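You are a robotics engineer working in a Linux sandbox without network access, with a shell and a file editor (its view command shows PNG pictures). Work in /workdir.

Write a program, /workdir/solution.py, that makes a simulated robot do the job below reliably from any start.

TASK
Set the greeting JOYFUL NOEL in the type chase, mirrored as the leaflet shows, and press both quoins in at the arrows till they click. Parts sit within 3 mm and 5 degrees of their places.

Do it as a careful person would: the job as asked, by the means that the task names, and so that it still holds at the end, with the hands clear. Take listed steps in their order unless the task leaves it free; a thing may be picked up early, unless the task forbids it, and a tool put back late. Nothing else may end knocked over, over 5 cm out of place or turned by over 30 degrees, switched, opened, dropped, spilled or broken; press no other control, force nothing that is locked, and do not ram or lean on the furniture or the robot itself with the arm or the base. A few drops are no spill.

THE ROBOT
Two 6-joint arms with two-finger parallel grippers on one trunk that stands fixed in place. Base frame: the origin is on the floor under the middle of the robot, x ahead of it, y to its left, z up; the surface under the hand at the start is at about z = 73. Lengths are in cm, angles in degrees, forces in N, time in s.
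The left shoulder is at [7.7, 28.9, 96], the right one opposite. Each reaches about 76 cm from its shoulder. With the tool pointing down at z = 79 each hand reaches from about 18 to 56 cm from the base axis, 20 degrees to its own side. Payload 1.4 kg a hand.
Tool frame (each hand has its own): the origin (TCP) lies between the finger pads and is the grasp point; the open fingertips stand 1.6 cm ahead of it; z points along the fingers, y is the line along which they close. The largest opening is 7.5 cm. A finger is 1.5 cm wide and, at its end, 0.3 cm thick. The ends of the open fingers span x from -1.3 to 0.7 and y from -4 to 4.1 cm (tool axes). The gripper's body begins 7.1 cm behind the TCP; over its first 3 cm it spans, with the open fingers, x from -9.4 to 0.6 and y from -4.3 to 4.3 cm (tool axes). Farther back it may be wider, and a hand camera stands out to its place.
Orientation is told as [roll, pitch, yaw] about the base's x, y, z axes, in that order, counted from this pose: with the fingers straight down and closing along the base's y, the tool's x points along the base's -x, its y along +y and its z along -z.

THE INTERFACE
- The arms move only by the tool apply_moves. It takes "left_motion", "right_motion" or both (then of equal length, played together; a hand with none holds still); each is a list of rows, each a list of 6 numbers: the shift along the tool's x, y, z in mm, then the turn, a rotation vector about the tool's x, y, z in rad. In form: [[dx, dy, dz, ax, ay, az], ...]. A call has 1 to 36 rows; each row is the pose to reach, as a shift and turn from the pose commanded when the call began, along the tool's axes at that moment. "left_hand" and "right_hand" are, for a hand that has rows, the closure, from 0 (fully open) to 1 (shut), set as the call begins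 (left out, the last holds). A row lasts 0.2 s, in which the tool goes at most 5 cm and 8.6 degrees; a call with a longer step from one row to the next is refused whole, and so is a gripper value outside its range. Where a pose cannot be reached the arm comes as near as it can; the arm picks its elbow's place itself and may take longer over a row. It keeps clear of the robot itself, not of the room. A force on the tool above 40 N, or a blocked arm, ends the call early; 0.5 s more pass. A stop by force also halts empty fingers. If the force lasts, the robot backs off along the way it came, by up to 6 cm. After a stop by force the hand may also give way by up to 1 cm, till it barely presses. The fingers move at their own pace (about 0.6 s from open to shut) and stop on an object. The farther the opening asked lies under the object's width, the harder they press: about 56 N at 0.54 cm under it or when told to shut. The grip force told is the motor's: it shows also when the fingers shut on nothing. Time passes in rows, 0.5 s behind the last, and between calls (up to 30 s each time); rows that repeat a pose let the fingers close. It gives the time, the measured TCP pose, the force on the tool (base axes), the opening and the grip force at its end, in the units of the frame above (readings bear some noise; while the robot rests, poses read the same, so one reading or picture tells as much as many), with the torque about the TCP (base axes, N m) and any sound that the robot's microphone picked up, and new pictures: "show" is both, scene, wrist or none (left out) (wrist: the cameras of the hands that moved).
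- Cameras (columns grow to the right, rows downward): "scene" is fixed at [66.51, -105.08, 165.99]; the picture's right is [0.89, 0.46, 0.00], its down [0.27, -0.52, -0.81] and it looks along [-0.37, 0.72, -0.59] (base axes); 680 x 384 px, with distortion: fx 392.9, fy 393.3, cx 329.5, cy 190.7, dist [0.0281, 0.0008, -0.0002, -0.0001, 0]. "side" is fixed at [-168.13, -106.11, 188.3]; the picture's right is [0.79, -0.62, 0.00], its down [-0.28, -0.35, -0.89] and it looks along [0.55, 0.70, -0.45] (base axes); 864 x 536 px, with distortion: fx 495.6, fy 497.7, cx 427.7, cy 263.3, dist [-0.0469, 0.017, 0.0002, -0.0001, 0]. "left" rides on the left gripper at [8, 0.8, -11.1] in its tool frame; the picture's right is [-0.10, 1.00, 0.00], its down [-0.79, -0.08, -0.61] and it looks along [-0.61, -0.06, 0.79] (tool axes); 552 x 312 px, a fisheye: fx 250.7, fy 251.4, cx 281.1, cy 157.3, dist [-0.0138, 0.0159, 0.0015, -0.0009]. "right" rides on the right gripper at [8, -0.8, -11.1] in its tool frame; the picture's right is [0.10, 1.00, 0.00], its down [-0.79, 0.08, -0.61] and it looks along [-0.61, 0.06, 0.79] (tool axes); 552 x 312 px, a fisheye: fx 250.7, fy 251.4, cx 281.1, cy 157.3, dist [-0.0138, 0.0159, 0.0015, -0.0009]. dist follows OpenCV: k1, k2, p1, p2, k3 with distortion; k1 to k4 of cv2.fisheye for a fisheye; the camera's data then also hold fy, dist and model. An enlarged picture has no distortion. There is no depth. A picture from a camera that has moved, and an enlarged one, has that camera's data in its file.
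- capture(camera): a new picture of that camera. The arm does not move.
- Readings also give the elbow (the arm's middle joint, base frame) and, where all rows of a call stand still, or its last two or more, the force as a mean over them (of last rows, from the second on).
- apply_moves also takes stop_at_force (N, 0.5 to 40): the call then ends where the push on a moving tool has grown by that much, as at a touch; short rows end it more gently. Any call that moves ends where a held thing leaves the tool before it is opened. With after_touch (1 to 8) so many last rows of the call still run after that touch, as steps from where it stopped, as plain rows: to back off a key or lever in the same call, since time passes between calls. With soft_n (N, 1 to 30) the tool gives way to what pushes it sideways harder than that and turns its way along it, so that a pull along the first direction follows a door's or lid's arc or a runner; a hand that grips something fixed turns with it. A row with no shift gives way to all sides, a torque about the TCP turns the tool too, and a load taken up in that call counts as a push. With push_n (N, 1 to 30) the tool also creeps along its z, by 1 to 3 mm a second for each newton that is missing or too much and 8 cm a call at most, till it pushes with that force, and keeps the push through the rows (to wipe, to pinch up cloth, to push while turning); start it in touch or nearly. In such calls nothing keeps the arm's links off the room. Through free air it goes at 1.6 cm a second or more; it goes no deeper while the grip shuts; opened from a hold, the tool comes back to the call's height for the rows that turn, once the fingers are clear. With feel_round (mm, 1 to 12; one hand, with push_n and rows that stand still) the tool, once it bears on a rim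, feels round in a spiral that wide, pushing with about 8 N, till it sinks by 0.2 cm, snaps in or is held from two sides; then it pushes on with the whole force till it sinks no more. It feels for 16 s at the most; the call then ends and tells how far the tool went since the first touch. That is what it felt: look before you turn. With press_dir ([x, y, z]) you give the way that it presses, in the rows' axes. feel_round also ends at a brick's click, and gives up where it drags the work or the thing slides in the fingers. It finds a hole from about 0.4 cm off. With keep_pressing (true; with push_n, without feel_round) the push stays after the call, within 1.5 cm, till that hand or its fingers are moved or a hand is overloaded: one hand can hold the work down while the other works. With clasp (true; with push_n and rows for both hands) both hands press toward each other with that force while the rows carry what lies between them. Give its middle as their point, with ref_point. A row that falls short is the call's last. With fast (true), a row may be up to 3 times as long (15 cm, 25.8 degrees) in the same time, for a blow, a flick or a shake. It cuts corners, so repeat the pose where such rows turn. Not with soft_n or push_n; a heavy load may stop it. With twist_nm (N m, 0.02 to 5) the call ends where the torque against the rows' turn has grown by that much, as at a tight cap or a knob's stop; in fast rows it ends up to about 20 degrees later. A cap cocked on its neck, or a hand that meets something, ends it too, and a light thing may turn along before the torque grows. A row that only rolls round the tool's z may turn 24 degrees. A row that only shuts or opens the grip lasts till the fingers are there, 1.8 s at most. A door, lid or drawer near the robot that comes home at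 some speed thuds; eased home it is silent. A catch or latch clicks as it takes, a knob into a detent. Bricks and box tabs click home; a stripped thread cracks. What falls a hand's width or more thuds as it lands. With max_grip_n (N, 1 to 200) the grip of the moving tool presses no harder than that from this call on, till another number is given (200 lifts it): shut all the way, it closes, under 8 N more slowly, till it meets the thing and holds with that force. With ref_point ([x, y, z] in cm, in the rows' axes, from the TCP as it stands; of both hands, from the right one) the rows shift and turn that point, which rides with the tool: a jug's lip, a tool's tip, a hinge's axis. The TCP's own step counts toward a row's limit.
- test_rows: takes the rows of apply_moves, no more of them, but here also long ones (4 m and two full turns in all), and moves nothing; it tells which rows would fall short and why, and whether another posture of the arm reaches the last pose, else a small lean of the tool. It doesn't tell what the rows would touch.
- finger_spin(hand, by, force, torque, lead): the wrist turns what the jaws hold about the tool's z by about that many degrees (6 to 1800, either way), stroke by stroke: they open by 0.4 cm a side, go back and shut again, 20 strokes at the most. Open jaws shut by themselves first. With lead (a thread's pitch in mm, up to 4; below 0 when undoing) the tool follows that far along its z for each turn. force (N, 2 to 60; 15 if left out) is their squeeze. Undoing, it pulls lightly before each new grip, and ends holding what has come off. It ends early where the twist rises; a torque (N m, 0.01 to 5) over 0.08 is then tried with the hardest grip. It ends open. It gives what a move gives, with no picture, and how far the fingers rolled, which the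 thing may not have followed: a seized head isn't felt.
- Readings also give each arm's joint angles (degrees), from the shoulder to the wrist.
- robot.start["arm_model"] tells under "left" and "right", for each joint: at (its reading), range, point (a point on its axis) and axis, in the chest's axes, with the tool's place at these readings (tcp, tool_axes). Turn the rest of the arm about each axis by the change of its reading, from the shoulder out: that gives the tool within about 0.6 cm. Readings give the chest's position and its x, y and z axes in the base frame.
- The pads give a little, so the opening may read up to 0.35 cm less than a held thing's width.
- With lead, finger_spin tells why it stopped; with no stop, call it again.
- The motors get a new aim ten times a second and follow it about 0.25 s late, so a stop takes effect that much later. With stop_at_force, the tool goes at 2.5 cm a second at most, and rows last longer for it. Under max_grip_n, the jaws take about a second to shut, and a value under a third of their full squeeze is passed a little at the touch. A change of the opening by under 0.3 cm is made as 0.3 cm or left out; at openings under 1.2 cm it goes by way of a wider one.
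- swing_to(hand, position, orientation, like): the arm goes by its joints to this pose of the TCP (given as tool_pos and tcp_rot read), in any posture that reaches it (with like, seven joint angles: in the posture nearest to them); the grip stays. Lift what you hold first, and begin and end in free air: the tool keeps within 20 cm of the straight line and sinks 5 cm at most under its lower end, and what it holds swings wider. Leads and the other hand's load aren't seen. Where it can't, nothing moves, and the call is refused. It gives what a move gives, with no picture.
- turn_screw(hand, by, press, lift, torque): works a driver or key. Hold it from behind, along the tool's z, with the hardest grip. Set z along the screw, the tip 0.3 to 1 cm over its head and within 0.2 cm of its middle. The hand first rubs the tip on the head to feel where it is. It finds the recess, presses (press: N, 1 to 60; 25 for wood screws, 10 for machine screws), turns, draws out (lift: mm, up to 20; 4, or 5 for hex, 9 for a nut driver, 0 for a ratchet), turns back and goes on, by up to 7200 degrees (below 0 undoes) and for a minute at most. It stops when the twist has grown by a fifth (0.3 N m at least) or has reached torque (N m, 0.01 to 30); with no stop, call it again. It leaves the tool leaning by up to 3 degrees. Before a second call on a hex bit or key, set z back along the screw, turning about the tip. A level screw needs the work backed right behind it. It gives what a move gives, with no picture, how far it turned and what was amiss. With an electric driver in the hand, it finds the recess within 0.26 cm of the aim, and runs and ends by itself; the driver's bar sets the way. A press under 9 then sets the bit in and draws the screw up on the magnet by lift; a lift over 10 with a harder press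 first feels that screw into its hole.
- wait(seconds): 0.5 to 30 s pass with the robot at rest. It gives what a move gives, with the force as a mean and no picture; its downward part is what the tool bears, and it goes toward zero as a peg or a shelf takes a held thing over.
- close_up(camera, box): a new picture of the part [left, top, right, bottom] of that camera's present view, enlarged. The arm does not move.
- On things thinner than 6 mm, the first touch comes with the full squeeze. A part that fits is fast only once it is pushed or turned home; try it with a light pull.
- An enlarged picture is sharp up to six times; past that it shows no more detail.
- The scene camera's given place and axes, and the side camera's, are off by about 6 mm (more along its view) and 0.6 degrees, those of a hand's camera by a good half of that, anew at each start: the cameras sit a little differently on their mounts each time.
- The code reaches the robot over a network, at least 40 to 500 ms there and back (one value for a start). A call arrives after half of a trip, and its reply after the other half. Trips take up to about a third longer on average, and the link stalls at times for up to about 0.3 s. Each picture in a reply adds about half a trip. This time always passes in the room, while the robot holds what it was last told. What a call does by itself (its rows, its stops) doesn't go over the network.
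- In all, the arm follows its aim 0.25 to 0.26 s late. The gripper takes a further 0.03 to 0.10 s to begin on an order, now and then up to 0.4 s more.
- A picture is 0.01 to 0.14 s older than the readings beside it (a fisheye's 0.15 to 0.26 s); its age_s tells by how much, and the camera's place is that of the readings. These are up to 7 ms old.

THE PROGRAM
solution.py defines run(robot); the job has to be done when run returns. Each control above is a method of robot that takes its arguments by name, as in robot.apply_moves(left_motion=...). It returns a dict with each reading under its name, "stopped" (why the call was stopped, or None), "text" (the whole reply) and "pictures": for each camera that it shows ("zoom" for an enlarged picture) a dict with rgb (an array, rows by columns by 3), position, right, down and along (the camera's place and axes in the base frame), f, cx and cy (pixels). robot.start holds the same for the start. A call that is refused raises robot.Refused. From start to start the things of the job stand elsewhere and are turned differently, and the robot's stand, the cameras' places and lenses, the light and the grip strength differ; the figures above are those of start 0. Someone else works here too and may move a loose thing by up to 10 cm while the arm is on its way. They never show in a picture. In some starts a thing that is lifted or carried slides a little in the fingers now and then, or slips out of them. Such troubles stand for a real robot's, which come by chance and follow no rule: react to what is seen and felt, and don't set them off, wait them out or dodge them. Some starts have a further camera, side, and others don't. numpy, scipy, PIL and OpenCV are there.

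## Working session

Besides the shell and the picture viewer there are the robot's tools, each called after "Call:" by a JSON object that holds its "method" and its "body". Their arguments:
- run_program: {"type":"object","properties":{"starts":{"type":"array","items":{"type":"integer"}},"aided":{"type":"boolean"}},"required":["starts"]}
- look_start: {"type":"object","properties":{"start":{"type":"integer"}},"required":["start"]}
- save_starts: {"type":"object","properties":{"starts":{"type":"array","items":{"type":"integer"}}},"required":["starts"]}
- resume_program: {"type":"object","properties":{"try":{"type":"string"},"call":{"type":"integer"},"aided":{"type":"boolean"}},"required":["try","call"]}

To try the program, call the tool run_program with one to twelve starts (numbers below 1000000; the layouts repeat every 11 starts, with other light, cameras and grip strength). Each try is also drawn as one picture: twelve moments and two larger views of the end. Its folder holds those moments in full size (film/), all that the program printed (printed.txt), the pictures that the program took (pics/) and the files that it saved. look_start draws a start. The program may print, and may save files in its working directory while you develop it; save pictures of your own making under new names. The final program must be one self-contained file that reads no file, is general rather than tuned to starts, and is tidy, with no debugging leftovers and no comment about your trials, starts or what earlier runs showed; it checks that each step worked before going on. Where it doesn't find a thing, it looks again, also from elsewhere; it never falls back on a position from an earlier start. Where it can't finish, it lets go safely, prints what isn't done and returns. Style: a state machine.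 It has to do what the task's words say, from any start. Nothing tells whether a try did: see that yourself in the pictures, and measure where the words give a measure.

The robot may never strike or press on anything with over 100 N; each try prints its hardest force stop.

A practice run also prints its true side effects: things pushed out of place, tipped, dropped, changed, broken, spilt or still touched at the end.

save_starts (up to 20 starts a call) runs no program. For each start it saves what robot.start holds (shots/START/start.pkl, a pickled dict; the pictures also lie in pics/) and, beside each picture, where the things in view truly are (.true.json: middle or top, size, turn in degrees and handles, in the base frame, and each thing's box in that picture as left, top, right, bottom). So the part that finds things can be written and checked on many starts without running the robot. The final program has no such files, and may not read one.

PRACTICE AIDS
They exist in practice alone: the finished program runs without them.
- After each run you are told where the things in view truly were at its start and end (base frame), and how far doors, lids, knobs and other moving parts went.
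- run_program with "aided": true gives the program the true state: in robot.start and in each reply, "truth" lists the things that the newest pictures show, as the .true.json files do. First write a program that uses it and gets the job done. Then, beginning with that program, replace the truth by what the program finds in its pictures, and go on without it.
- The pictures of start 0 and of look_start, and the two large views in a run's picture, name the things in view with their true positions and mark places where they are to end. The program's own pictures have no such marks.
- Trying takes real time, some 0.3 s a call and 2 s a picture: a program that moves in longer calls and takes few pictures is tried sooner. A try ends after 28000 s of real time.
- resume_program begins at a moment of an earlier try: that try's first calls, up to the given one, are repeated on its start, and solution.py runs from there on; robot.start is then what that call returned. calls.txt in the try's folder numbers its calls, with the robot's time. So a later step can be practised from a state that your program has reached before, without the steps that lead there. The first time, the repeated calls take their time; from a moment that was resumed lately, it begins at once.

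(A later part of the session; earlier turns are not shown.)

```bash
cd /workdir; wc -l src/*.py; cat src/a_geom.py src/b_shapes.py
```

```text
  153 src/a_geom.py
  194 src/b_shapes.py
    3 src/build.py
  399 src/c_vision.py
  193 src/d_arm.py
  126 src/e_bench.py
  217 src/f_plan.py
   96 src/g_job.py
   34 src/hooks.py
 1415 total
"""Sets JOYFUL NOEL, mirrored, in the type chase and locks both rows with the quoins.

Lengths are in cm and angles in radians. Poses are 4x4 matrices. Unless said otherwise they are
in the work frame: origin at the middle of the chase on the slab, x from the near row to the far
row, y away from the arrows, z up. A part's frame lies at the middle of its body, with x across
it, y towards the top of its letter and z towards its printing face.
"""
import itertools
from collections import Counter, namedtuple

import cv2
import numpy as np
from scipy.spatial import ConvexHull
from scipy.spatial.transform import Rotation

# ------------------------------------------------------------------------------------ geometry

DEG = np.pi / 180
X, Y, Z = 0, 1, 2
UP = np.array([0.0, 0.0, 1.0])


def shift(*offset):
    """The pose(s) of a pure translation, given as three numbers or as an array of vectors."""
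    offset = np.asarray(offset if len(offset) == 3 else offset[0], float)
    T = np.tile(np.eye(4), offset.shape[:-1] + (1, 1))
    T[..., :3, 3] = offset
    return T


def turn(axis, angle):
    """The pose(s) of a pure rotation about a coordinate axis."""
    angle = np.asarray(angle, float)
    T = np.tile(np.eye(4), angle.shape + (1, 1))
    i, j = (axis + 1) % 3, (axis + 2) % 3
    T[..., i, i] = T[..., j, j] = np.cos(angle)
    T[..., j, i] = np.sin(angle)
    T[..., i, j] = -np.sin(angle)
    return T


def frame(R, p=(0, 0, 0)):
    T = np.tile(np.eye(4), np.shape(R)[:-2] + (1, 1))
    T[..., :3, :3] = R
    T[..., :3, 3] = p
    return T


def inv(T):
    R = np.swapaxes(T[..., :3, :3], -1, -2)
    return frame(R, -(R @ T[..., :3, 3:])[..., 0])


def carry(T, points):
    """Points of a frame, or of many frames, in the frame's parent."""
    points = np.asarray(points, float)
    if points.ndim == 1:
        return T[..., :3, :3] @ points + T[..., :3, 3]
    return points @ np.swapaxes(T[..., :3, :3], -1, -2) + T[..., None, :3, 3]


def from_step(step):
    """The pose(s) of a step: a translation and a rotation vector."""
    step = np.asarray(step, float)
    return frame(Rotation.from_rotvec(step[..., 3:]).as_matrix(), step[..., :3])


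def to_step(T):
    return np.concatenate([T[..., :3, 3], Rotation.from_matrix(T[..., :3, :3]).as_rotvec()], -1)


def adjoint(T):
    """Takes a small step in a frame to the same step in the frame's parent."""
    R, A = T[:3, :3], np.zeros((6, 6))
    A[:3, :3] = A[3:, 3:] = R
    A[:3, 3:] = np.cross(T[:3, 3], R.T).T
    return A


def distance(A, B):
    """How far two poses are apart: a length and an angle."""
    step = to_step(inv(A) @ B)
    return np.linalg.norm(step[..., :3], axis=-1), np.linalg.norm(step[..., 3:], axis=-1)


def unit(v):
    return v / (np.linalg.norm(v, axis=-1, keepdims=True) + 1e-12)


def grid(*axes):
    return np.array(list(itertools.product(*axes)), float)


def stiffness_of(sigmas):
    return np.diag(1 / np.asarray(sigmas, float) ** 2)


# ---------------------------------------------------------------------------------- kinematics

UPPER_ARM, FOREARM, FOREARM_BEND, WRIST = 26.4, np.hypot(24.5, 6.0), np.arctan2(6.0, 24.5), 7.38
SHOULDER, FLANGE_TO_TCP = 2.0, np.array([4.4, 0.0, 16.65])
AXES = (Z, Y, Y, Y, X, Z)
LINKS = shift([(SHOULDER, 0, 0), (0, 0, UPPER_ARM), (-6.0, 0, 24.5), (0, 0, WRIST), (0, 0, 0),
               FLANGE_TO_TCP])
JOINT_LOW = np.array([-100, -40, 31, -75, -78, -108]) * DEG
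JOINT_HIGH = np.array([100, 105, 150, 78, 78, 108]) * DEG
JOINT_SPRING = np.array([80, 80, 80, 10, 10, 10.0])                    # N m / rad
JOINT_FRICTION = np.array([0.22, 0.45, 0.42, 0.33, 0.28, 0.2]) * DEG   # lag behind the command
DOWNWARD = turn(Y, np.pi)


def forward(q):
    """The TCP's pose(s) in the frame of the arm's first joint."""
    T = np.eye(4)
    for k, axis in enumerate(AXES):
        T = T @ turn(axis, q[..., k]) @ LINKS[k]
    return T


def inverse(T):
    """Joint angles for TCP pose(s); a pose beyond reach gets a fully stretched elbow."""
    R = T[..., :3, :3]
    wrist = T[..., :3, 3] - R @ FLANGE_TO_TCP
    swing = np.arctan2(wrist[..., 1], wrist[..., 0])
    c, s, z = np.cos(swing), np.sin(swing), R[..., 2]
    lean = -np.arcsin(np.clip(z[..., 1] * c - z[..., 0] * s, -1, 1))
    pitch = np.arctan2(z[..., 0] * c + z[..., 1] * s, z[..., 2]) % (2 * np.pi)
    out = np.hypot(wrist[..., 0], wrist[..., 1]) - SHOULDER - WRIST * np.sin(pitch)
    rise = wrist[..., 2] - WRIST * np.cos(pitch)
    cosine = (out ** 2 + rise ** 2 - UPPER_ARM ** 2 - FOREARM ** 2) / (2 * UPPER_ARM * FOREARM)
    bend = np.arccos(np.clip(cosine, -1, 1))
    shoulder = np.arctan2(out, rise) - np.arctan2(FOREARM * np.sin(bend),
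                                                  UPPER_ARM + FOREARM * np.cos(bend))
    elbow = bend + FOREARM_BEND
    lean_axis = np.stack([np.cos(pitch) * c, np.cos(pitch) * s, -np.sin(pitch)], -1)
    roll = np.arctan2(-(lean_axis * R[..., 1]).sum(-1), (lean_axis * R[..., 0]).sum(-1))
    return np.stack([swing, shoulder, elbow, pitch - shoulder - elbow, lean, roll], -1)


def joint_room(q):
    """How far the joint nearest to its limit is from it; below zero out of reach."""
    return np.minimum(q - JOINT_LOW, JOINT_HIGH - q).min(-1)


def tool_jacobian(q):
    """The TCP's step in its own frame for each joint's motion."""
    return np.array([to_step(inv(forward(q)) @ forward(q + 1e-4 * e)) / 1e-4 for e in np.eye(6)]).T


def tool_attitude(yaw, pitch):
    """Fingers down, pitched so that they point away from the camera's side, then yawed."""
    return turn(Z, yaw) @ turn(Y, -np.asarray(pitch)) @ DOWNWARD


# -------------------------------------------------------------------------------------- shapes


class Solid:
    """A convex body. Each edge holds its two ends and the normals of its two faces."""

    def __init__(self, corners):
        self.corners = np.array(corners, float)
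        hull = ConvexHull(self.corners)
        planes = hull.equations
        distinct = np.unique(planes.round(4) + 0.0, axis=0, return_index=True)[1]
        self.normals, self.offsets = planes[distinct, :3], -planes[distinct, 3]
        self.edges = np.array([
            [*self.corners[np.delete(hull.simplices[f], k)], planes[f, :3], planes[g, :3]]
            for f, around in enumerate(hull.neighbors) for k, g in enumerate(around)
            if g > f and planes[f, :3] @ planes[g, :3] < 0.9999])
        low, high = self.corners.min(0), self.corners.max(0)
        self.middle, self.half = (low + high) / 2, (high - low) / 2

    def hides(self, eye, points, grow):
        """Which of the points the body, grown on all sides, hides from the eye."""
        slope = (points - eye) @ self.normals.T
        reach = (self.offsets + grow - self.normals @ eye) / np.where(slope == 0, 1e-12, slope)
        enter = np.where(slope < 0, reach, 0).max(1, initial=0)
        return enter < np.where(slope >= 0, reach, 1).min(1, initial=1)


def cuboid(xs, ys, zs):
    return Solid(grid(xs, ys, zs))


def prism(section, ys):
    """A section in x and z, drawn out along y."""
    return Solid([(x, y, z) for x, z in section for y in ys])


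def mirrored(half_section):
    return [(side * x, z) for x, z in half_section for side in (1, -1)]


def outline_edges(outline, height):
    """Edges of a flat figure that lies to the left of its outline."""
    a = np.c_[outline, np.full(len(outline), height)]
    b = np.roll(a, -1, axis=0)
    return np.stack([a, b, np.tile(UP, (len(a), 1)), 1e-3 * unit(np.cross(b - a, UP)) - UP], 1)


def arc(y, radius, start, end):
    return [(radius * np.cos(a), y + radius * np.sin(a)) for a in np.linspace(start, end, 7) * DEG]


def letter_outlines():
    """The raised figures as they stand on the blocks, that is mirrored."""
    w, h, stroke = 0.98, 1.51, 0.53
    i, k, c = w - stroke, h - stroke, h - w
    stem_top = [(w, h), (-w, h), (-w, k), (i, k)]
    foot = [(i, -k), (-w, -k), (-w, -h), (w, -h)]
    half_n = [(w, -h), (w, h), (i, h), (-i, -0.3), (-i, h)]
    bowl, inner_bowl = arc(-c, w, 180, 360), arc(-c, i, 360, 180)

    def crossbar(y):
        return [(i, y + stroke / 2), (-0.66, y + stroke / 2), (-0.66, y - stroke / 2),
                (i, y - stroke / 2)]

    return {
        "L": [[(w, h), (i, h)] + foot],
        "E": [stem_top + crossbar(0.0) + foot],
        "F": [stem_top + crossbar(0.095) + [(i, -h), (w, -h)]],
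        "U": [bowl + [(w, h), (i, h)] + inner_bowl + [(-i, h), (-w, h)]],
        "J": [bowl + [(w, -0.27), (i, -0.27)] + inner_bowl + [(-i, h), (-w, h)]],
        "O": [bowl + arc(c, w, 0, 180), inner_bowl + arc(c, i, 180, 0)],
        "Y": [[(w, h), (0.43, h), (0, 0.61), (-0.43, h), (-w, h), (-0.265, -0.05), (-0.265, -h),
               (0.265, -h), (0.265, -0.05)]],
        "N": [half_n + [(-x, -y) for x, y in half_n]],
        "star": [[(r * np.cos(a), r * np.sin(a))
                  for r, a in zip([1.15, 0.53] * 5, np.arange(90, 450, 36) * DEG)]],
    }


def ornament_outline():
    """The rule's figure: a line through five diamonds."""
    line, diamond, side = 0.1, 0.45, []
    for y in np.arange(-2, 3) * 3.0:
        side += [(line, y - diamond + line), (diamond, y), (line, y + diamond - line)]
    side = [(line, -8.0)] + side + [(line, 8.0)]
    return [side + [(-x, -y) for x, y in side]]


class Shape:
    """A kind of thing: its solids, its edges (inked ones marked) and its printed figure."""

    def __init__(self, name, solids, edges=None, outlines=(), two_way=False):
        self.name, self.solids, self.two_way = name, solids, two_way
        self.half = solids[0].half
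        self.corners = solids[0].corners
        self.edges = solids[0].edges if edges is None else edges
        self.inked = np.zeros(len(self.edges), bool)
        self.printed = bool(outlines)
        if outlines:
            self.add_figure(outlines)
        self.hull = Solid(grid(*np.c_[-self.half, self.half + UP * RELIEF * self.printed]))

    def add_figure(self, outlines):
        top = self.half[2] + RELIEF
        figure = np.concatenate([outline_edges(o, top) for o in outlines])
        self.edges = np.concatenate([self.edges, figure])
        self.inked = np.r_[self.inked, np.ones(len(figure), bool)]
        spots = grid(*[np.linspace(-h, h, 2 * int(h / 0.2) + 1) for h in self.half[:2]])
        depth = np.array([[cv2.pointPolygonTest(np.float32(o), tuple(p), True) for p in spots]
                          for o in outlines])
        depth = np.minimum(depth[0], -depth[1]) if len(outlines) > 1 else depth[0]
        spots = np.c_[spots, np.full(len(spots), top)]
        self.ink_spots, self.bare_spots = spots[depth > 0.07], spots[depth < -0.1]
        self.ink_middle = spots[depth > 0].mean(0)
        self.ink_area = sum(cv2.contourArea(np.float32(o), oriented=True) for o in outlines)


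RELIEF = 0.3
BLOCK = prism(mirrored([(1.22, -1.0), (1.3, -0.92), (1.3, 1.0)]), (-1.9, 1.9))
LETTERS = {name: Shape(name, [BLOCK], outlines=outlines, two_way=name in "ON")
           for name, outlines in letter_outlines().items()}
RULE = Shape("rule", [cuboid((-0.6, 0.6), (-8.6, 8.6), (-1, 1))], outlines=ornament_outline(),
             two_way=True)
QUOIN = Shape("quoin", [Solid([corner * sides for sides in grid((1, -1), (1, -1), (1,)) for corner in (
    (0.4, 1.72, -1.25), (0.8, 1.9, -0.45), (0.8, 1.9, 1.16), (0.72, 1.82, 1.25))])], two_way=True)

CHASE_HALF, CHASE_TOP, CHASE_FLOOR = np.array([7.07, 10.3]), 1.6, 0.4
ROW_X, ROW_END = 3.66, 8.69
ARROWS = [[(x, -8.95), (x - 0.72, -10.05), (x + 0.72, -10.05)] for x in (ROW_X, -ROW_X)]


def chase_shape():
    def bar(a, b, length):
        low, high, bevel = min(a, b), max(a, b), 0.12
        section = [(x, z) for x in (low, high) for z in (CHASE_FLOOR, CHASE_TOP - bevel)]
        return prism(section + [(low + bevel, CHASE_TOP), (high - bevel, CHASE_TOP)],
                     (-length, length))

    bars = []
    for side in (1, -1):
        end = bar(side * ROW_END, side * CHASE_HALF[Y], CHASE_HALF[X])
        bars += [Solid(end.corners[:, [Y, X, Z]]), bar(side * 5.61, side * CHASE_HALF[X], ROW_END),
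                 bar(side * 0.64, side * 1.71, ROW_END)]
    edges = np.concatenate([b.edges for b in bars])
    edges = edges[(np.linalg.norm(edges[:, 0] - edges[:, 1], axis=1) > 5) & (edges[:, 0, Z] > 1)]
    arrows = [outline_edges(a, CHASE_TOP + 0.03) for a in ARROWS]
    return Shape("chase", bars, np.concatenate([edges] + arrows))


CHASE = chase_shape()
CHASE_BLOCK = Shape("chase", [cuboid(*np.outer(CHASE_HALF, (-1, 1)), (0.1, CHASE_TOP - 0.05))])
CHASE_BED = cuboid(*np.outer(CHASE_HALF, (-1, 1)), (0, CHASE_FLOOR))
CLEATS = [cuboid((-8.1, -7.1), (-2.6, 2.6), (0, 0.9)), cuboid((7.1, 8.1), (-2.6, 2.6), (0, 0.9)),
          cuboid((-2.6, 2.6), (-11.3, -10.3), (0, 0.9)), cuboid((-2.6, 2.6), (10.3, 11.3), (0, 0.9))]
TABLE_TOP = -0.9
SLAB = cuboid((-14.7, 41), (-32, 32), (TABLE_TOP, 0))
TABLE = cuboid((-42, 30), (-70, 70), (-10, TABLE_TOP))
LEAFLET = cuboid((0, 12), (-21, 21), (-6, 32))
LEAFLET_POSE = shift(15.2, 0, 0) @ turn(Y, 25 * DEG)

Slot = namedtuple("Slot", "shape pose row place")


def forme():
    """The places of the parts, in the order in which the leaflet sets them."""
    def row(x, names):
        slots, y = [], ROW_END
        for place, shape in enumerate([LETTERS[n] for n in names] + [QUOIN]):
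            middle = y - shape.half[X] if shape is not QUOIN else -ROW_END + shape.half[X] + 0.08
            pose = shift(x, middle, CHASE_FLOOR + shape.half[Z]) @ turn(Z, -90 * DEG)
            slots.append(Slot(shape, pose, "far" if x > 0 else "near", place))
            y -= 2 * shape.half[X]
        return slots

    rule = Slot(RULE, shift(0, 0, CHASE_FLOOR + RULE.half[Z]), "middle", 0)
    return row(ROW_X, "LUFYOJ") + [rule] + row(-ROW_X, ["star", *"LEON", "star"])


FORME = forme()

# The hand, in the TCP's frame. A finger's profile: z, the x of its slanted side, its thickness.
MAX_OPENING = 7.5
FINGER_BACK = 0.65
FINGER = np.array([(1.6, -0.55, 0.25), (-1.0, -3.1, 0.62), (-3.1, -5.1, 1.5), (-4.6, -8.7, 2.2),
                   (-7.1, -9.4, 2.2)])
TIP = np.array([0.05, 0.0, 1.6])
PALM = cuboid((-9.4, 0.8), (-4.5, 4.5), (-10, -6))
FINGER_SOLIDS = {side: [Solid([(x, side * y, z) for z, front, thick in FINGER[k:k + 2]
                               for x in (FINGER_BACK, front) for y in (0, thick)])
                        for k in range(len(FINGER) - 1)] for side in (1, -1)}
HAND_BULK = [((x, y, z), 0.7) for x, z in ((9.1, -10.3), (10.4, -12.1), (7.2, -11.7)) for y in (-2.2, 0, 2.2)]
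HAND_BULK += [((x, y, z), 0.7) for x in (-9.4, -6, -3, 0.7) for y in (-4.5, -2, 0, 2, 4.5) for z in (-7.1, -10)]
HAND_BULK += [((4, 0, -13), 2.5), ((-4.4, 0, -16.6), 5.0), ((-4.4, 0, -22), 5.0)]
```

```bash
cd /workdir; cat src/c_vision.py
```

```text
# -------------------------------------------------------------------------------------- vision

INK_LEVEL, BRASS_LEVEL, GOOD_FIT = 0.17, 0.42, 0.45
LEVEL_DOUBT, LOOSE_DOUBT = (2, 2, 0.1, 0.01, 0.01, 0.3), (2, 2, 0.3, 0.2, 0.2, 0.3)
Body = namedtuple("Body", "solid pose")
Marks = namedtuple("Marks", "points pixels normals inked outline in_view")
Fit = namedtuple("Fit", "shape pose score information in_view")


def hand_bodies(opening):
    """The gripper's solids in the TCP's frame."""
    return [Body(PALM, np.eye(4))] + [Body(solid, shift(0, side * opening / 2, 0))
                                      for side in (1, -1) for solid in FINGER_SOLIDS[side]]


def moved(T, bodies):
    return [Body(body.solid, T @ body.pose) for body in bodies]


class View:
    """An enlarged picture of a hand camera, with the camera's pose and the hand in its frame."""

    def __init__(self, picture, eye, hand):
        self.eye, self.hand = eye, hand
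        self.focal, self.centre = picture["f"], np.array([picture["cx"], picture["cy"]])
        self.colour = cv2.GaussianBlur(picture["rgb"].astype(np.float32), (0, 0), 1.0)
        self.size = np.array(self.colour.shape[1::-1])
        red, green, blue = cv2.split(self.colour)
        self.grey = (red + green + blue) / 3
        self.redness = red - 2 * green + blue
        self.ink = self.redness / (self.grey + 10)
        self.brass = np.log((green + 4) ** 2 / ((blue + 4) * (red + 4)))

    def pixels(self, points):
        seen = (points - self.eye[:3, 3]) @ self.eye[:3, :3]
        return seen[..., :2] / np.maximum(seen[..., 2:], 1e-3) * self.focal + self.centre

    def point_at(self, pixels, height):
        """Where the rays through the pixels come down to that height."""
        flat = (np.asarray(pixels, float) - self.centre) / self.focal
        ray = flat @ self.eye[:3, :2].T + self.eye[:3, 2]
        reach = (height - self.eye[Z, 3]) / np.minimum(ray[..., Z], -0.05)
        return self.eye[:3, 3] + ray * np.expand_dims(reach, -1)

    def inside(self, pixels, border=4):
        return ((pixels > border) & (pixels < self.size - 1 - border)).all(-1)

    def shows(self, points, bodies=()):
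        """Which of the points are in the picture and behind neither the hand nor these bodies."""
        shown = self.inside(self.pixels(points))
        for grow, group in ((0.15, moved(self.eye, self.hand)), (-0.02, bodies)):
            for solid, pose in group:
                local = inv(pose)
                shown[shown] = ~solid.hides(carry(local, self.eye[:3, 3]),
                                            carry(local, points[shown]), grow)
        return shown


def sample(channel, pixels):
    where = np.asarray(pixels, np.float32)
    values = cv2.remap(channel, where.reshape(-1, where.shape[-2], 2), None, cv2.INTER_LINEAR,
                       borderMode=cv2.BORDER_REPLICATE)
    return values.reshape(where.shape[:-1] + channel.shape[2:])


def edge_marks(view, shape, pose, bodies, spacing=5):
    """Evenly spaced points on the shape's edges that should show, with their outward normals."""
    a, b, face, other_face = np.moveaxis(shape.edges, 1, 0)
    to_eye = carry(inv(pose), view.eye[:3, 3]) - (a + b) / 2
    front, other_front = (to_eye * face).sum(1) > 0, (to_eye * other_face).sum(1) > 0
    length = np.linalg.norm(np.cross(b - a, to_eye), axis=1) / (to_eye ** 2).sum(1) * view.focal
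    count = np.where(np.where(shape.inked, front, front | other_front),
                     np.minimum(length / spacing + 0.6, 200), 0).astype(int)
    edge = np.repeat(np.arange(len(count)), count)
    along = (np.arange(len(edge)) - np.repeat(np.cumsum(count) - count, count) + 0.5) / count[edge]
    points = a[edge] + (b - a)[edge] * along[:, None]
    own = [Body(solid, pose) for solid in shape.solids] if len(shape.solids) > 1 else []
    shown = view.shows(carry(pose, points), own + list(bodies))
    edge, points = edge[shown], points[shown]
    pixels = view.pixels(carry(pose, points))
    tangent = unit(view.pixels(carry(pose, points + 0.01 * unit(b - a)[edge])) - pixels)
    normals = tangent[:, ::-1] * (-1, 1)
    outward = view.pixels(carry(pose, points + 0.01 * unit(face + other_face)[edge])) - pixels
    normals *= np.where((normals * outward).sum(1) < 0, -1, 1)[:, None]
    return Marks(points, pixels, normals, shape.inked[edge], (front != other_front)[edge],
                 shown.sum() / max(len(shown), 1))


def find_edges(view, marks, radius, dark):
    """The offsets and contrasts of the three clearest edges across each mark."""
    steps = np.arange(-radius - 1, radius + 2.0)
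    across = marks.pixels[:, None] + marks.normals[:, None] * steps[:, None]
    tangent = (marks.normals[:, ::-1] * (1, -1))[:, None]
    profile = sum(sample(view.colour, across + k * tangent) for k in (-1.5, 0, 1.5)) / 3
    change = (profile[:, 2:] - profile[:, :-2]) / 2
    slope = np.linalg.norm(change, axis=2)
    slope[marks.inked] = np.maximum(change[marks.inked] @ (-1, 2, -1), 0)
    if dark:
        slope[change.sum(2) < 0] = 0
    peaks = np.zeros_like(slope)
    middle = slope[:, 1:-1]
    peaks[:, 1:-1] = middle * ((middle >= slope[:, :-2]) & (middle > slope[:, 2:]))
    best = np.clip(np.argsort(-peaks, axis=1)[:, :3], 1, slope.shape[1] - 2)
    before, peak, after = (np.take_along_axis(slope, best + k, 1) for k in (-1, 0, 1))
    fraction = np.clip((before - after) / (2 * (before - 2 * peak + after) - 1e-9), -0.5, 0.5)
    contrast = np.take_along_axis(peaks / (profile[:, 1:-1].mean(2) + 20), best, 1)
    return steps[1:-1][best] + fraction, contrast


def edge_jacobian(view, pose, marks):
    """How far each mark moves along its normal for a step of the shape in its own frame."""
    T = inv(view.eye) @ pose
    seen = carry(T, marks.points)
    depth = seen[:, 2:]
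    inward = -(marks.normals * seen[:, :2] / depth).sum(1)
    gradient = (np.c_[marks.normals, inward] * view.focal / depth) @ T[:3, :3]
    return np.c_[gradient, np.cross(marks.points, gradient)]


def fit_pose(view, shape, guess, radii, bodies=(), doubt=(2, 2, 2, 0.4, 0.4, 0.4), dark=False):
    """Draws a shape onto the picture's edges, looking less far from it at each pass. The doubt
    is how far the guess may be off, along and about the work frame's axes."""
    axes = adjoint(frame(guess[:3, :3]))
    prior, pose = axes.T @ stiffness_of(doubt) @ axes, guess
    for radius in radii:
        marks = edge_marks(view, shape, pose, bodies)
        if len(marks.points) < 12:
            return Fit(shape, pose, 0.0, np.zeros((6, 6)), 0.0)
        offsets, contrast = find_edges(view, marks, radius, dark)
        clear = np.minimum(contrast, 0.3 if dark else 0.06) * (contrast > 0.01)
        for k in range(4):
            gone = ((view.pixels(carry(pose, marks.points)) - marks.pixels) * marks.normals).sum(1)
            misses = offsets - gone[:, None]
            nearness = 1 / (1 + (misses / max(radius / 1.5 / (1 + k), 0.8)) ** 2)
            pick = (np.arange(len(misses)), (clear * nearness ** (0.25 if dark else 1)).argmax(1))
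            weight = np.minimum(clear[pick] / 0.04, 1) * nearness[pick] ** 2
            weight *= np.where(marks.outline, 1, 0.5)
            J = edge_jacobian(view, pose, marks)
            information = J.T @ (J * weight[:, None])
            pull = J.T @ (weight * misses[pick]) - prior @ to_step(inv(guess) @ pose)
            pose = pose @ from_step(np.linalg.solve(information + prior, pull))
    matched = (np.abs(misses[pick]) < 1) & (clear[pick] > 0)
    score = np.prod([matched[kind].mean() for kind in (marks.inked, ~marks.inked) if kind.any()])
    return Fit(shape, pose, score, information, marks.in_view)


def colour_match(view, shape, pose, bodies):
    """How well ink or brass lies where the shape has it and only there, from 0 to 1."""
    if shape.printed:
        channel, level = view.ink, INK_LEVEL
        spots = [carry(pose, s) for s in (shape.ink_spots, shape.bare_spots)]
        within, without = [view.pixels(s[view.shows(s, bodies)]) for s in spots]
    else:
        channel, level = view.brass, BRASS_LEVEL
        marks = edge_marks(view, shape, pose, bodies)
        within, without = [(marks.pixels + k * marks.normals)[marks.outline] for k in (-3, 3)]
    if min(len(within), len(without)) < 8:
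        return 0.0
    return max((sample(channel, within) > level).mean() - (sample(channel, without) > level).mean(), 0)


def fit_part(view, shape, guess, bodies=(), reach=0.4, doubt=LOOSE_DOUBT):
    """Fits a part that is within about that reach of the guess, and scores edges and colour."""
    radius = reach * view.focal / np.linalg.norm(guess[:3, 3] - view.eye[:3, 3])
    radii = np.geomspace(max(radius, 4), 3, 3 if radius < 8 else 5).round().astype(int)
    fit = fit_pose(view, shape, guess, radii, bodies, doubt)
    return fit._replace(score=fit.score * colour_match(view, shape, fit.pose, bodies))


def ground_height(points):
    over_slab = (np.abs(points[..., :2] - SLAB.middle[:2]) < SLAB.half[:2]).all(-1)
    return np.where(over_slab, 0.0, TABLE_TOP)


def lowest_point(shape, poses):
    return carry(poses, shape.corners)[..., Z].min(-1)


def attitudes(rests, yaw_step=10):
    """A thing on each of these faces in every direction, level or leaning."""
    leans = [np.eye(4)] + [turn(Z, a) @ turn(X, 21 * DEG) @ turn(Z, -a)
                           for a in np.arange(0, 360, 60) * DEG]
    yaws = turn(Z, np.arange(0, 360, yaw_step) * DEG)
    return np.concatenate([lean @ yaws @ rest for lean in leans for rest in rests])


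UPRIGHT, ON_SIDES, ON_ENDS = np.eye(4), turn(Y, [90 * DEG, -90 * DEG]), turn(X, [90 * DEG, -90 * DEG])
BLOCK_ATTITUDES = attitudes([UPRIGHT, *ON_SIDES, *ON_ENDS])
QUOIN_ATTITUDES = attitudes([UPRIGHT, ON_SIDES[0], ON_ENDS[0], turn(Y, np.pi)])


def seated(view, shape, poses, anchor, pixel):
    """The attitudes, each set on the ground with the shape's anchor point on the pixel's ray."""
    ground = np.where(lean_of(poses) < DEG, ground_height(view.point_at(pixel, 1.2)), TABLE_TOP)
    arm = carry(poses, anchor)
    height = ground - lowest_point(shape, poses) + arm[:, Z]
    return shift(view.point_at(pixel, height) - arm) @ poses


def distinct_best(poses, scores, count):
    """The best poses, leaving out those that are turned nearly like a better one."""
    chosen, scores = [], scores.copy()
    while len(chosen) < count and scores.max(initial=-np.inf) > -np.inf:
        chosen.append(poses[scores.argmax()])
        alike = (poses[:, :3, :3] * chosen[-1][:3, :3]).sum((1, 2)) > 1 + 2 * np.cos(25 * DEG)
        scores[alike] = -np.inf
    return chosen


def lean_of(pose):
    """How far a thing is from lying level on one of its faces."""
    return np.arccos(np.clip(np.abs(pose[..., Z, :3]).max(-1), 0, 1))


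def shortlist(poses, scores, count):
    """The best level and the best leaning poses among those that score nearly best."""
    level, near = lean_of(poses) < DEG, scores > scores.max(initial=-np.inf) - 0.3
    return [pose for kind in (level & near, ~level & near)
            for pose in distinct_best(poses[kind], scores[kind], count)]


def ink_scores(view, shape, poses, every):
    within, without = [sample(view.ink, view.pixels(carry(poses, spots[::every]))) / INK_LEVEL - 0.5
                       for spots in (shape.ink_spots, shape.bare_spots)]
    return within.clip(0, 1).mean(1) - without.clip(0, 1).mean(1)


def letter_guesses(view, blob):
    ranked = []
    for shape in LETTERS.values():
        poses = seated(view, shape, BLOCK_ATTITUDES, shape.ink_middle, blob.mean(0))
        to_eye = view.eye[:3, 3] - carry(poses, shape.ink_middle)
        facing = (to_eye * poses[:, :3, Z]).sum(1)
        area = shape.ink_area * facing * view.focal ** 2 / (-to_eye @ view.eye[:3, Z]) ** 3
        misfit = np.abs(np.log(np.maximum(area, 1) / len(blob)))
        keep = (facing > 0.22 * np.linalg.norm(to_eye, axis=1)) & (misfit < 0.6)
        if keep.any():
            scores = ink_scores(view, shape, poses[keep], 2) - 0.3 * misfit[keep]
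            ranked.append((scores.max(), shape, shortlist(poses[keep], scores, 2)))
    ranked.sort(key=lambda entry: -entry[0])
    return [(shape, pose @ turn(Z, spin))
            for score, shape, poses in ranked[:3] if score > max(0.3, ranked[0][0] - 0.15)
            for pose in poses for spin in np.arange(0, 360, 72 if shape.name == "star" else 360) * DEG]


def rule_guesses(view, blob):
    points = view.point_at(blob, 2.0)[:, :2]
    points -= points.mean(0)
    way = np.linalg.eigh(points.T @ points)[1][:, 1]
    if np.ptp(points @ way) < 6:
        return []
    yaws = np.arctan2(-way[X], way[Y]) + np.array([-1.5, 0, 1.5]) * DEG
    yaw, slope, roll = grid(yaws, np.array([0, -5, 5]) * DEG, np.array([0, -25, 25, -90, 90]) * DEG).T
    choice = turn(Z, yaw) @ turn(X, slope) @ turn(Y, roll)
    poses = np.concatenate([seated(view, RULE, choice, RULE.ink_middle + (0, y, 0), blob.mean(0))
                            for y in np.arange(-6, 6.1, 0.25)])
    poses = poses[(unit(view.eye[:3, 3] - poses[:, :3, 3]) * poses[:, :3, Z]).sum(1) > 0.22]
    return [(RULE, pose) for pose in shortlist(poses, ink_scores(view, RULE, poses, 1), 2)
            ] if len(poses) else []


def quoin_guesses(view, blob):
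    """Poses in which the quoin's outline would reach as far to every side as the patch does."""
    angles = np.arange(0, 360, 15) * DEG
    ways = np.array([np.cos(angles), np.sin(angles)])
    poses = seated(view, QUOIN, QUOIN_ATTITUDES, np.zeros(3), blob.mean(0))
    misfit = (view.pixels(carry(poses, QUOIN.corners)) @ ways).max(1) - (blob @ ways).max(0)
    offset = misfit @ ways.T * 2 / len(angles)
    scores = -6 * np.abs(misfit - offset @ ways).mean(1) / np.sqrt(len(blob))
    middles = view.point_at(view.pixels(poses[:, :3, 3]) - offset, poses[:, Z, 3])
    poses = frame(poses[:, :3, :3], middles)
    return [(QUOIN, pose) for pose in shortlist(poses, scores, 7) if scores.max() > -0.6]


def blobs(view, mask, least):
    """Each patch of the mask on the bench that has at least that many square cm: where it lies,
    its pixels, and whether all of it shows."""
    count, labels, stats, middles = cv2.connectedComponentsWithStats(np.uint8(mask))
    for label in np.flatnonzero(stats[1:, cv2.CC_STAT_AREA] > 60) + 1:
        point = view.point_at(middles[label], 2.0)
        scale = view.focal / np.linalg.norm(point - view.eye[:3, 3])
        on_bench = (np.abs(point - TABLE.middle) < TABLE.half)[:2].all()
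        if on_bench and scale > 8 and least < stats[label, cv2.CC_STAT_AREA] / scale ** 2 < 60:
            pixels = np.argwhere(labels == label)[:, ::-1].astype(float)
            rim = cv2.convexHull(np.float32(pixels))[:, 0]
            rim = view.point_at(rim + 3 * unit(rim - middles[label]), 2.0)
            if view.shows(point[None], [Body(LEAFLET, LEAFLET_POSE)])[0]:
                yield point, pixels, view.shows(rim).all()


def credit(fit):
    """A fit's score, where a level part is believed sooner than a leaning one."""
    return fit.score * (1 if lean_of(fit.pose) < 6 * DEG else 0.93)


def best_fit(view, guesses, bodies=()):
    """The best of the guesses' fits; a middling one is tried again tilted to every side."""
    fits = [fit_part(view, shape, pose, bodies, doubt=LEVEL_DOUBT if lean_of(pose) < DEG else LOOSE_DOUBT)
            for shape, pose in guesses]
    leaders = {fit.shape: fit for fit in sorted(fits, key=credit)}
    for fit in leaders.values():
        fits.append(fit_part(view, fit.shape, fit.pose, bodies, 0.25))
    if 0.12 < max(fit.score for fit in fits) < 0.8:
        for fit in leaders.values():
            pivot = shift(fit.shape.ink_middle if fit.shape.printed else np.zeros(3))
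            tilts = [turn(axis, angle * DEG) for axis in (X, Y) for angle in (-24, -12, 12, 24)]
            fits += [fit_part(view, fit.shape, fit.pose @ pivot @ tilt @ inv(pivot), bodies, 0.3)
                     for tilt in tilts[4 * (fit.shape is RULE):]]
    return max(fits, key=credit)


def find_parts(view, wanted=lambda point: True):
    """The best fit for every patch of ink or brass that lies at a wanted place."""
    choices = [rule_guesses(view, blob) or whole and letter_guesses(view, blob)
               for point, blob, whole in blobs(view, view.ink > INK_LEVEL, 0.5) if wanted(point)]
    choices += [whole and quoin_guesses(view, blob)
                for point, blob, whole in blobs(view, view.brass > BRASS_LEVEL, 2.5) if wanted(point)]
    fits = [best_fit(view, guesses) for guesses in choices if guesses]
    return [fit for fit in fits if fit.score > GOOD_FIT]


def fit_chase(view, guess, bodies=(), radii=(9, 6, 4, 3)):
    return fit_pose(view, CHASE, guess, radii, bodies, doubt=(3, 3, 3, 0.2, 0.2, 0.2))


def catch_chase(view, guess, bodies=(), spread=6 * DEG):
    """Fits the chase in a view whose camera may be turned by the spread from where it is thought."""
    marks = edge_marks(view, CHASE_BLOCK, guess, bodies, spacing=10)
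    if marks.outline.sum() < 20:
        return Fit(CHASE, guess, 0.0, np.zeros((6, 6)), 0.0)
    points, normals = carry(guess, marks.points[marks.outline]), marks.normals[marks.outline]
    angles = np.linspace(-spread, spread, 19)
    turns = view.eye @ frame(Rotation.from_rotvec(grid(angles, angles, angles[::3])).as_matrix())
    turns = turns @ inv(view.eye)
    pixels = view.pixels(carry(turns, points))
    light = cv2.GaussianBlur(np.log(view.grey + 8), (0, 0), 2)
    step = sample(light, pixels + 7 * normals) - sample(light, pixels - 7 * normals)
    guess = turns[np.clip(step, -0.3, 0.8).sum(1).argmax()] @ guess
    rough = fit_pose(view, CHASE_BLOCK, guess, (18, 12, 8, 5), bodies, (1, 1, 1, 0.05, 0.05, 0.05), True)
    return max((fit_chase(view, pose, bodies) for pose in (rough.pose, guess)), key=lambda f: f.score)


def arrows_show(view, chase):
    middles = carry(chase, np.c_[np.mean(ARROWS, axis=1), [CHASE_TOP] * 2])
    beside = carry(chase, np.c_[np.mean(ARROWS, axis=1) * (0.5, 1), [CHASE_TOP] * 2])
    blue = view.colour[..., 2] + 4
    warmth = np.log((view.colour[..., 0] + 4) / blue)
    return (sample(warmth, view.pixels(middles)) - sample(warmth, view.pixels(beside))).max() > 0.4


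def search_chase(view):
    """Looks for a dark frame of the chase's size anywhere on the bench; None if there is none."""
    cell, light = 0.5, np.log(view.grey + 8)
    xs, ys = np.arange(-40, 30, cell), np.arange(-50, 50, cell)
    plane = np.stack(np.meshgrid(xs, ys, [CHASE_TOP / 2], indexing="ij"), -1)[:, :, 0]
    shown = view.shows(plane.reshape(-1, 3)).reshape(plane.shape[:2])
    if not shown.any():
        return None
    plan = sample(light, view.pixels(plane))
    plan = np.float32(np.clip(plan - np.median(plan[shown]), -0.8, 0.1) + 0.35) * shown
    inner, outer = [cv2.boxFilter(plan, -1, tuple(np.int32(2 * half[::-1] / cell) | 1), normalize=False)
                    for half in (CHASE_HALF, CHASE_HALF + 2.5)]
    likeness, fits = outer - 2 * inner, []
    for _ in range(3):
        i, j = np.unravel_index(likeness.argmax(), likeness.shape)
        likeness[np.hypot(*np.moveaxis(plane[..., :2] - (xs[i], ys[j]), -1, 0)) < 5] = -np.inf
        fits += [catch_chase(view, shift(xs[i], ys[j], 0) @ turn(Z, yaw * DEG)) for yaw in (0, -10, 10)]
    best = max(fits, key=lambda fit: fit.score * min(fit.in_view, 0.5))
    return best if best.score > 0.55 and arrows_show(view, best.pose) else None


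def fingertip(view, tip, root):
    """The pixel at which the dark finger that runs from root to about tip ends."""
    (u, v), root = tip.astype(int), tuple(root.clip(0, view.size - 1).astype(int)[::-1])
    behind = np.quantile(view.grey[max(v - 90, 0):max(v - 55, 1), max(u - 50, 0):u + 50], 0.1)
    labels = cv2.connectedComponents(np.uint8(view.grey < (behind + view.grey[root]) / 2))[1]
    finger = np.argwhere(labels == labels[root])[:, ::-1]
    top = finger[np.abs(finger[:, 0] - u) < 80, 1].min(initial=v + 90)
    end = finger[(np.abs(finger[:, 0] - u) < 80) & (finger[:, 1] <= top + 3), 0]
    return (end.mean() if len(end) else 0.0), top - 0.5


def locate_camera(view, opening):
    """The camera's true pose on the hand, from a view whose eye is in the TCP's frame; None
    where the fingertips don't show clearly."""
    tips = np.array([(FINGER_BACK, side * (opening / 2 + 0.18), TIP[Z]) for side in (1, -1)])
    roots = tips + [(0, 0.3, -3.5), (0, -0.3, -3.5)] - (0.6, 0, 0)
    found = [fingertip(view, *pixels) for pixels in zip(view.pixels(tips), view.pixels(roots))]
    doubt, step = np.r_[[0.5] * 3, [0.4 * DEG] * 3], np.zeros(6)

    def misses(step):
        return (view.pixels(carry(view.eye @ inv(view.eye @ from_step(step)), tips)) - found).ravel()

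    for _ in range(3):
        J = np.array([(misses(step + 1e-4 * e) - misses(step)) / 1e-4 for e in np.eye(6)]).T
        step -= np.linalg.solve(J.T @ J + stiffness_of(doubt), J.T @ misses(step) + step / doubt ** 2)
    plausible = np.abs(misses(step)).max() < 2 and np.abs(step / doubt).max() < 3.5
    return view.eye @ from_step(step) if plausible else None
```

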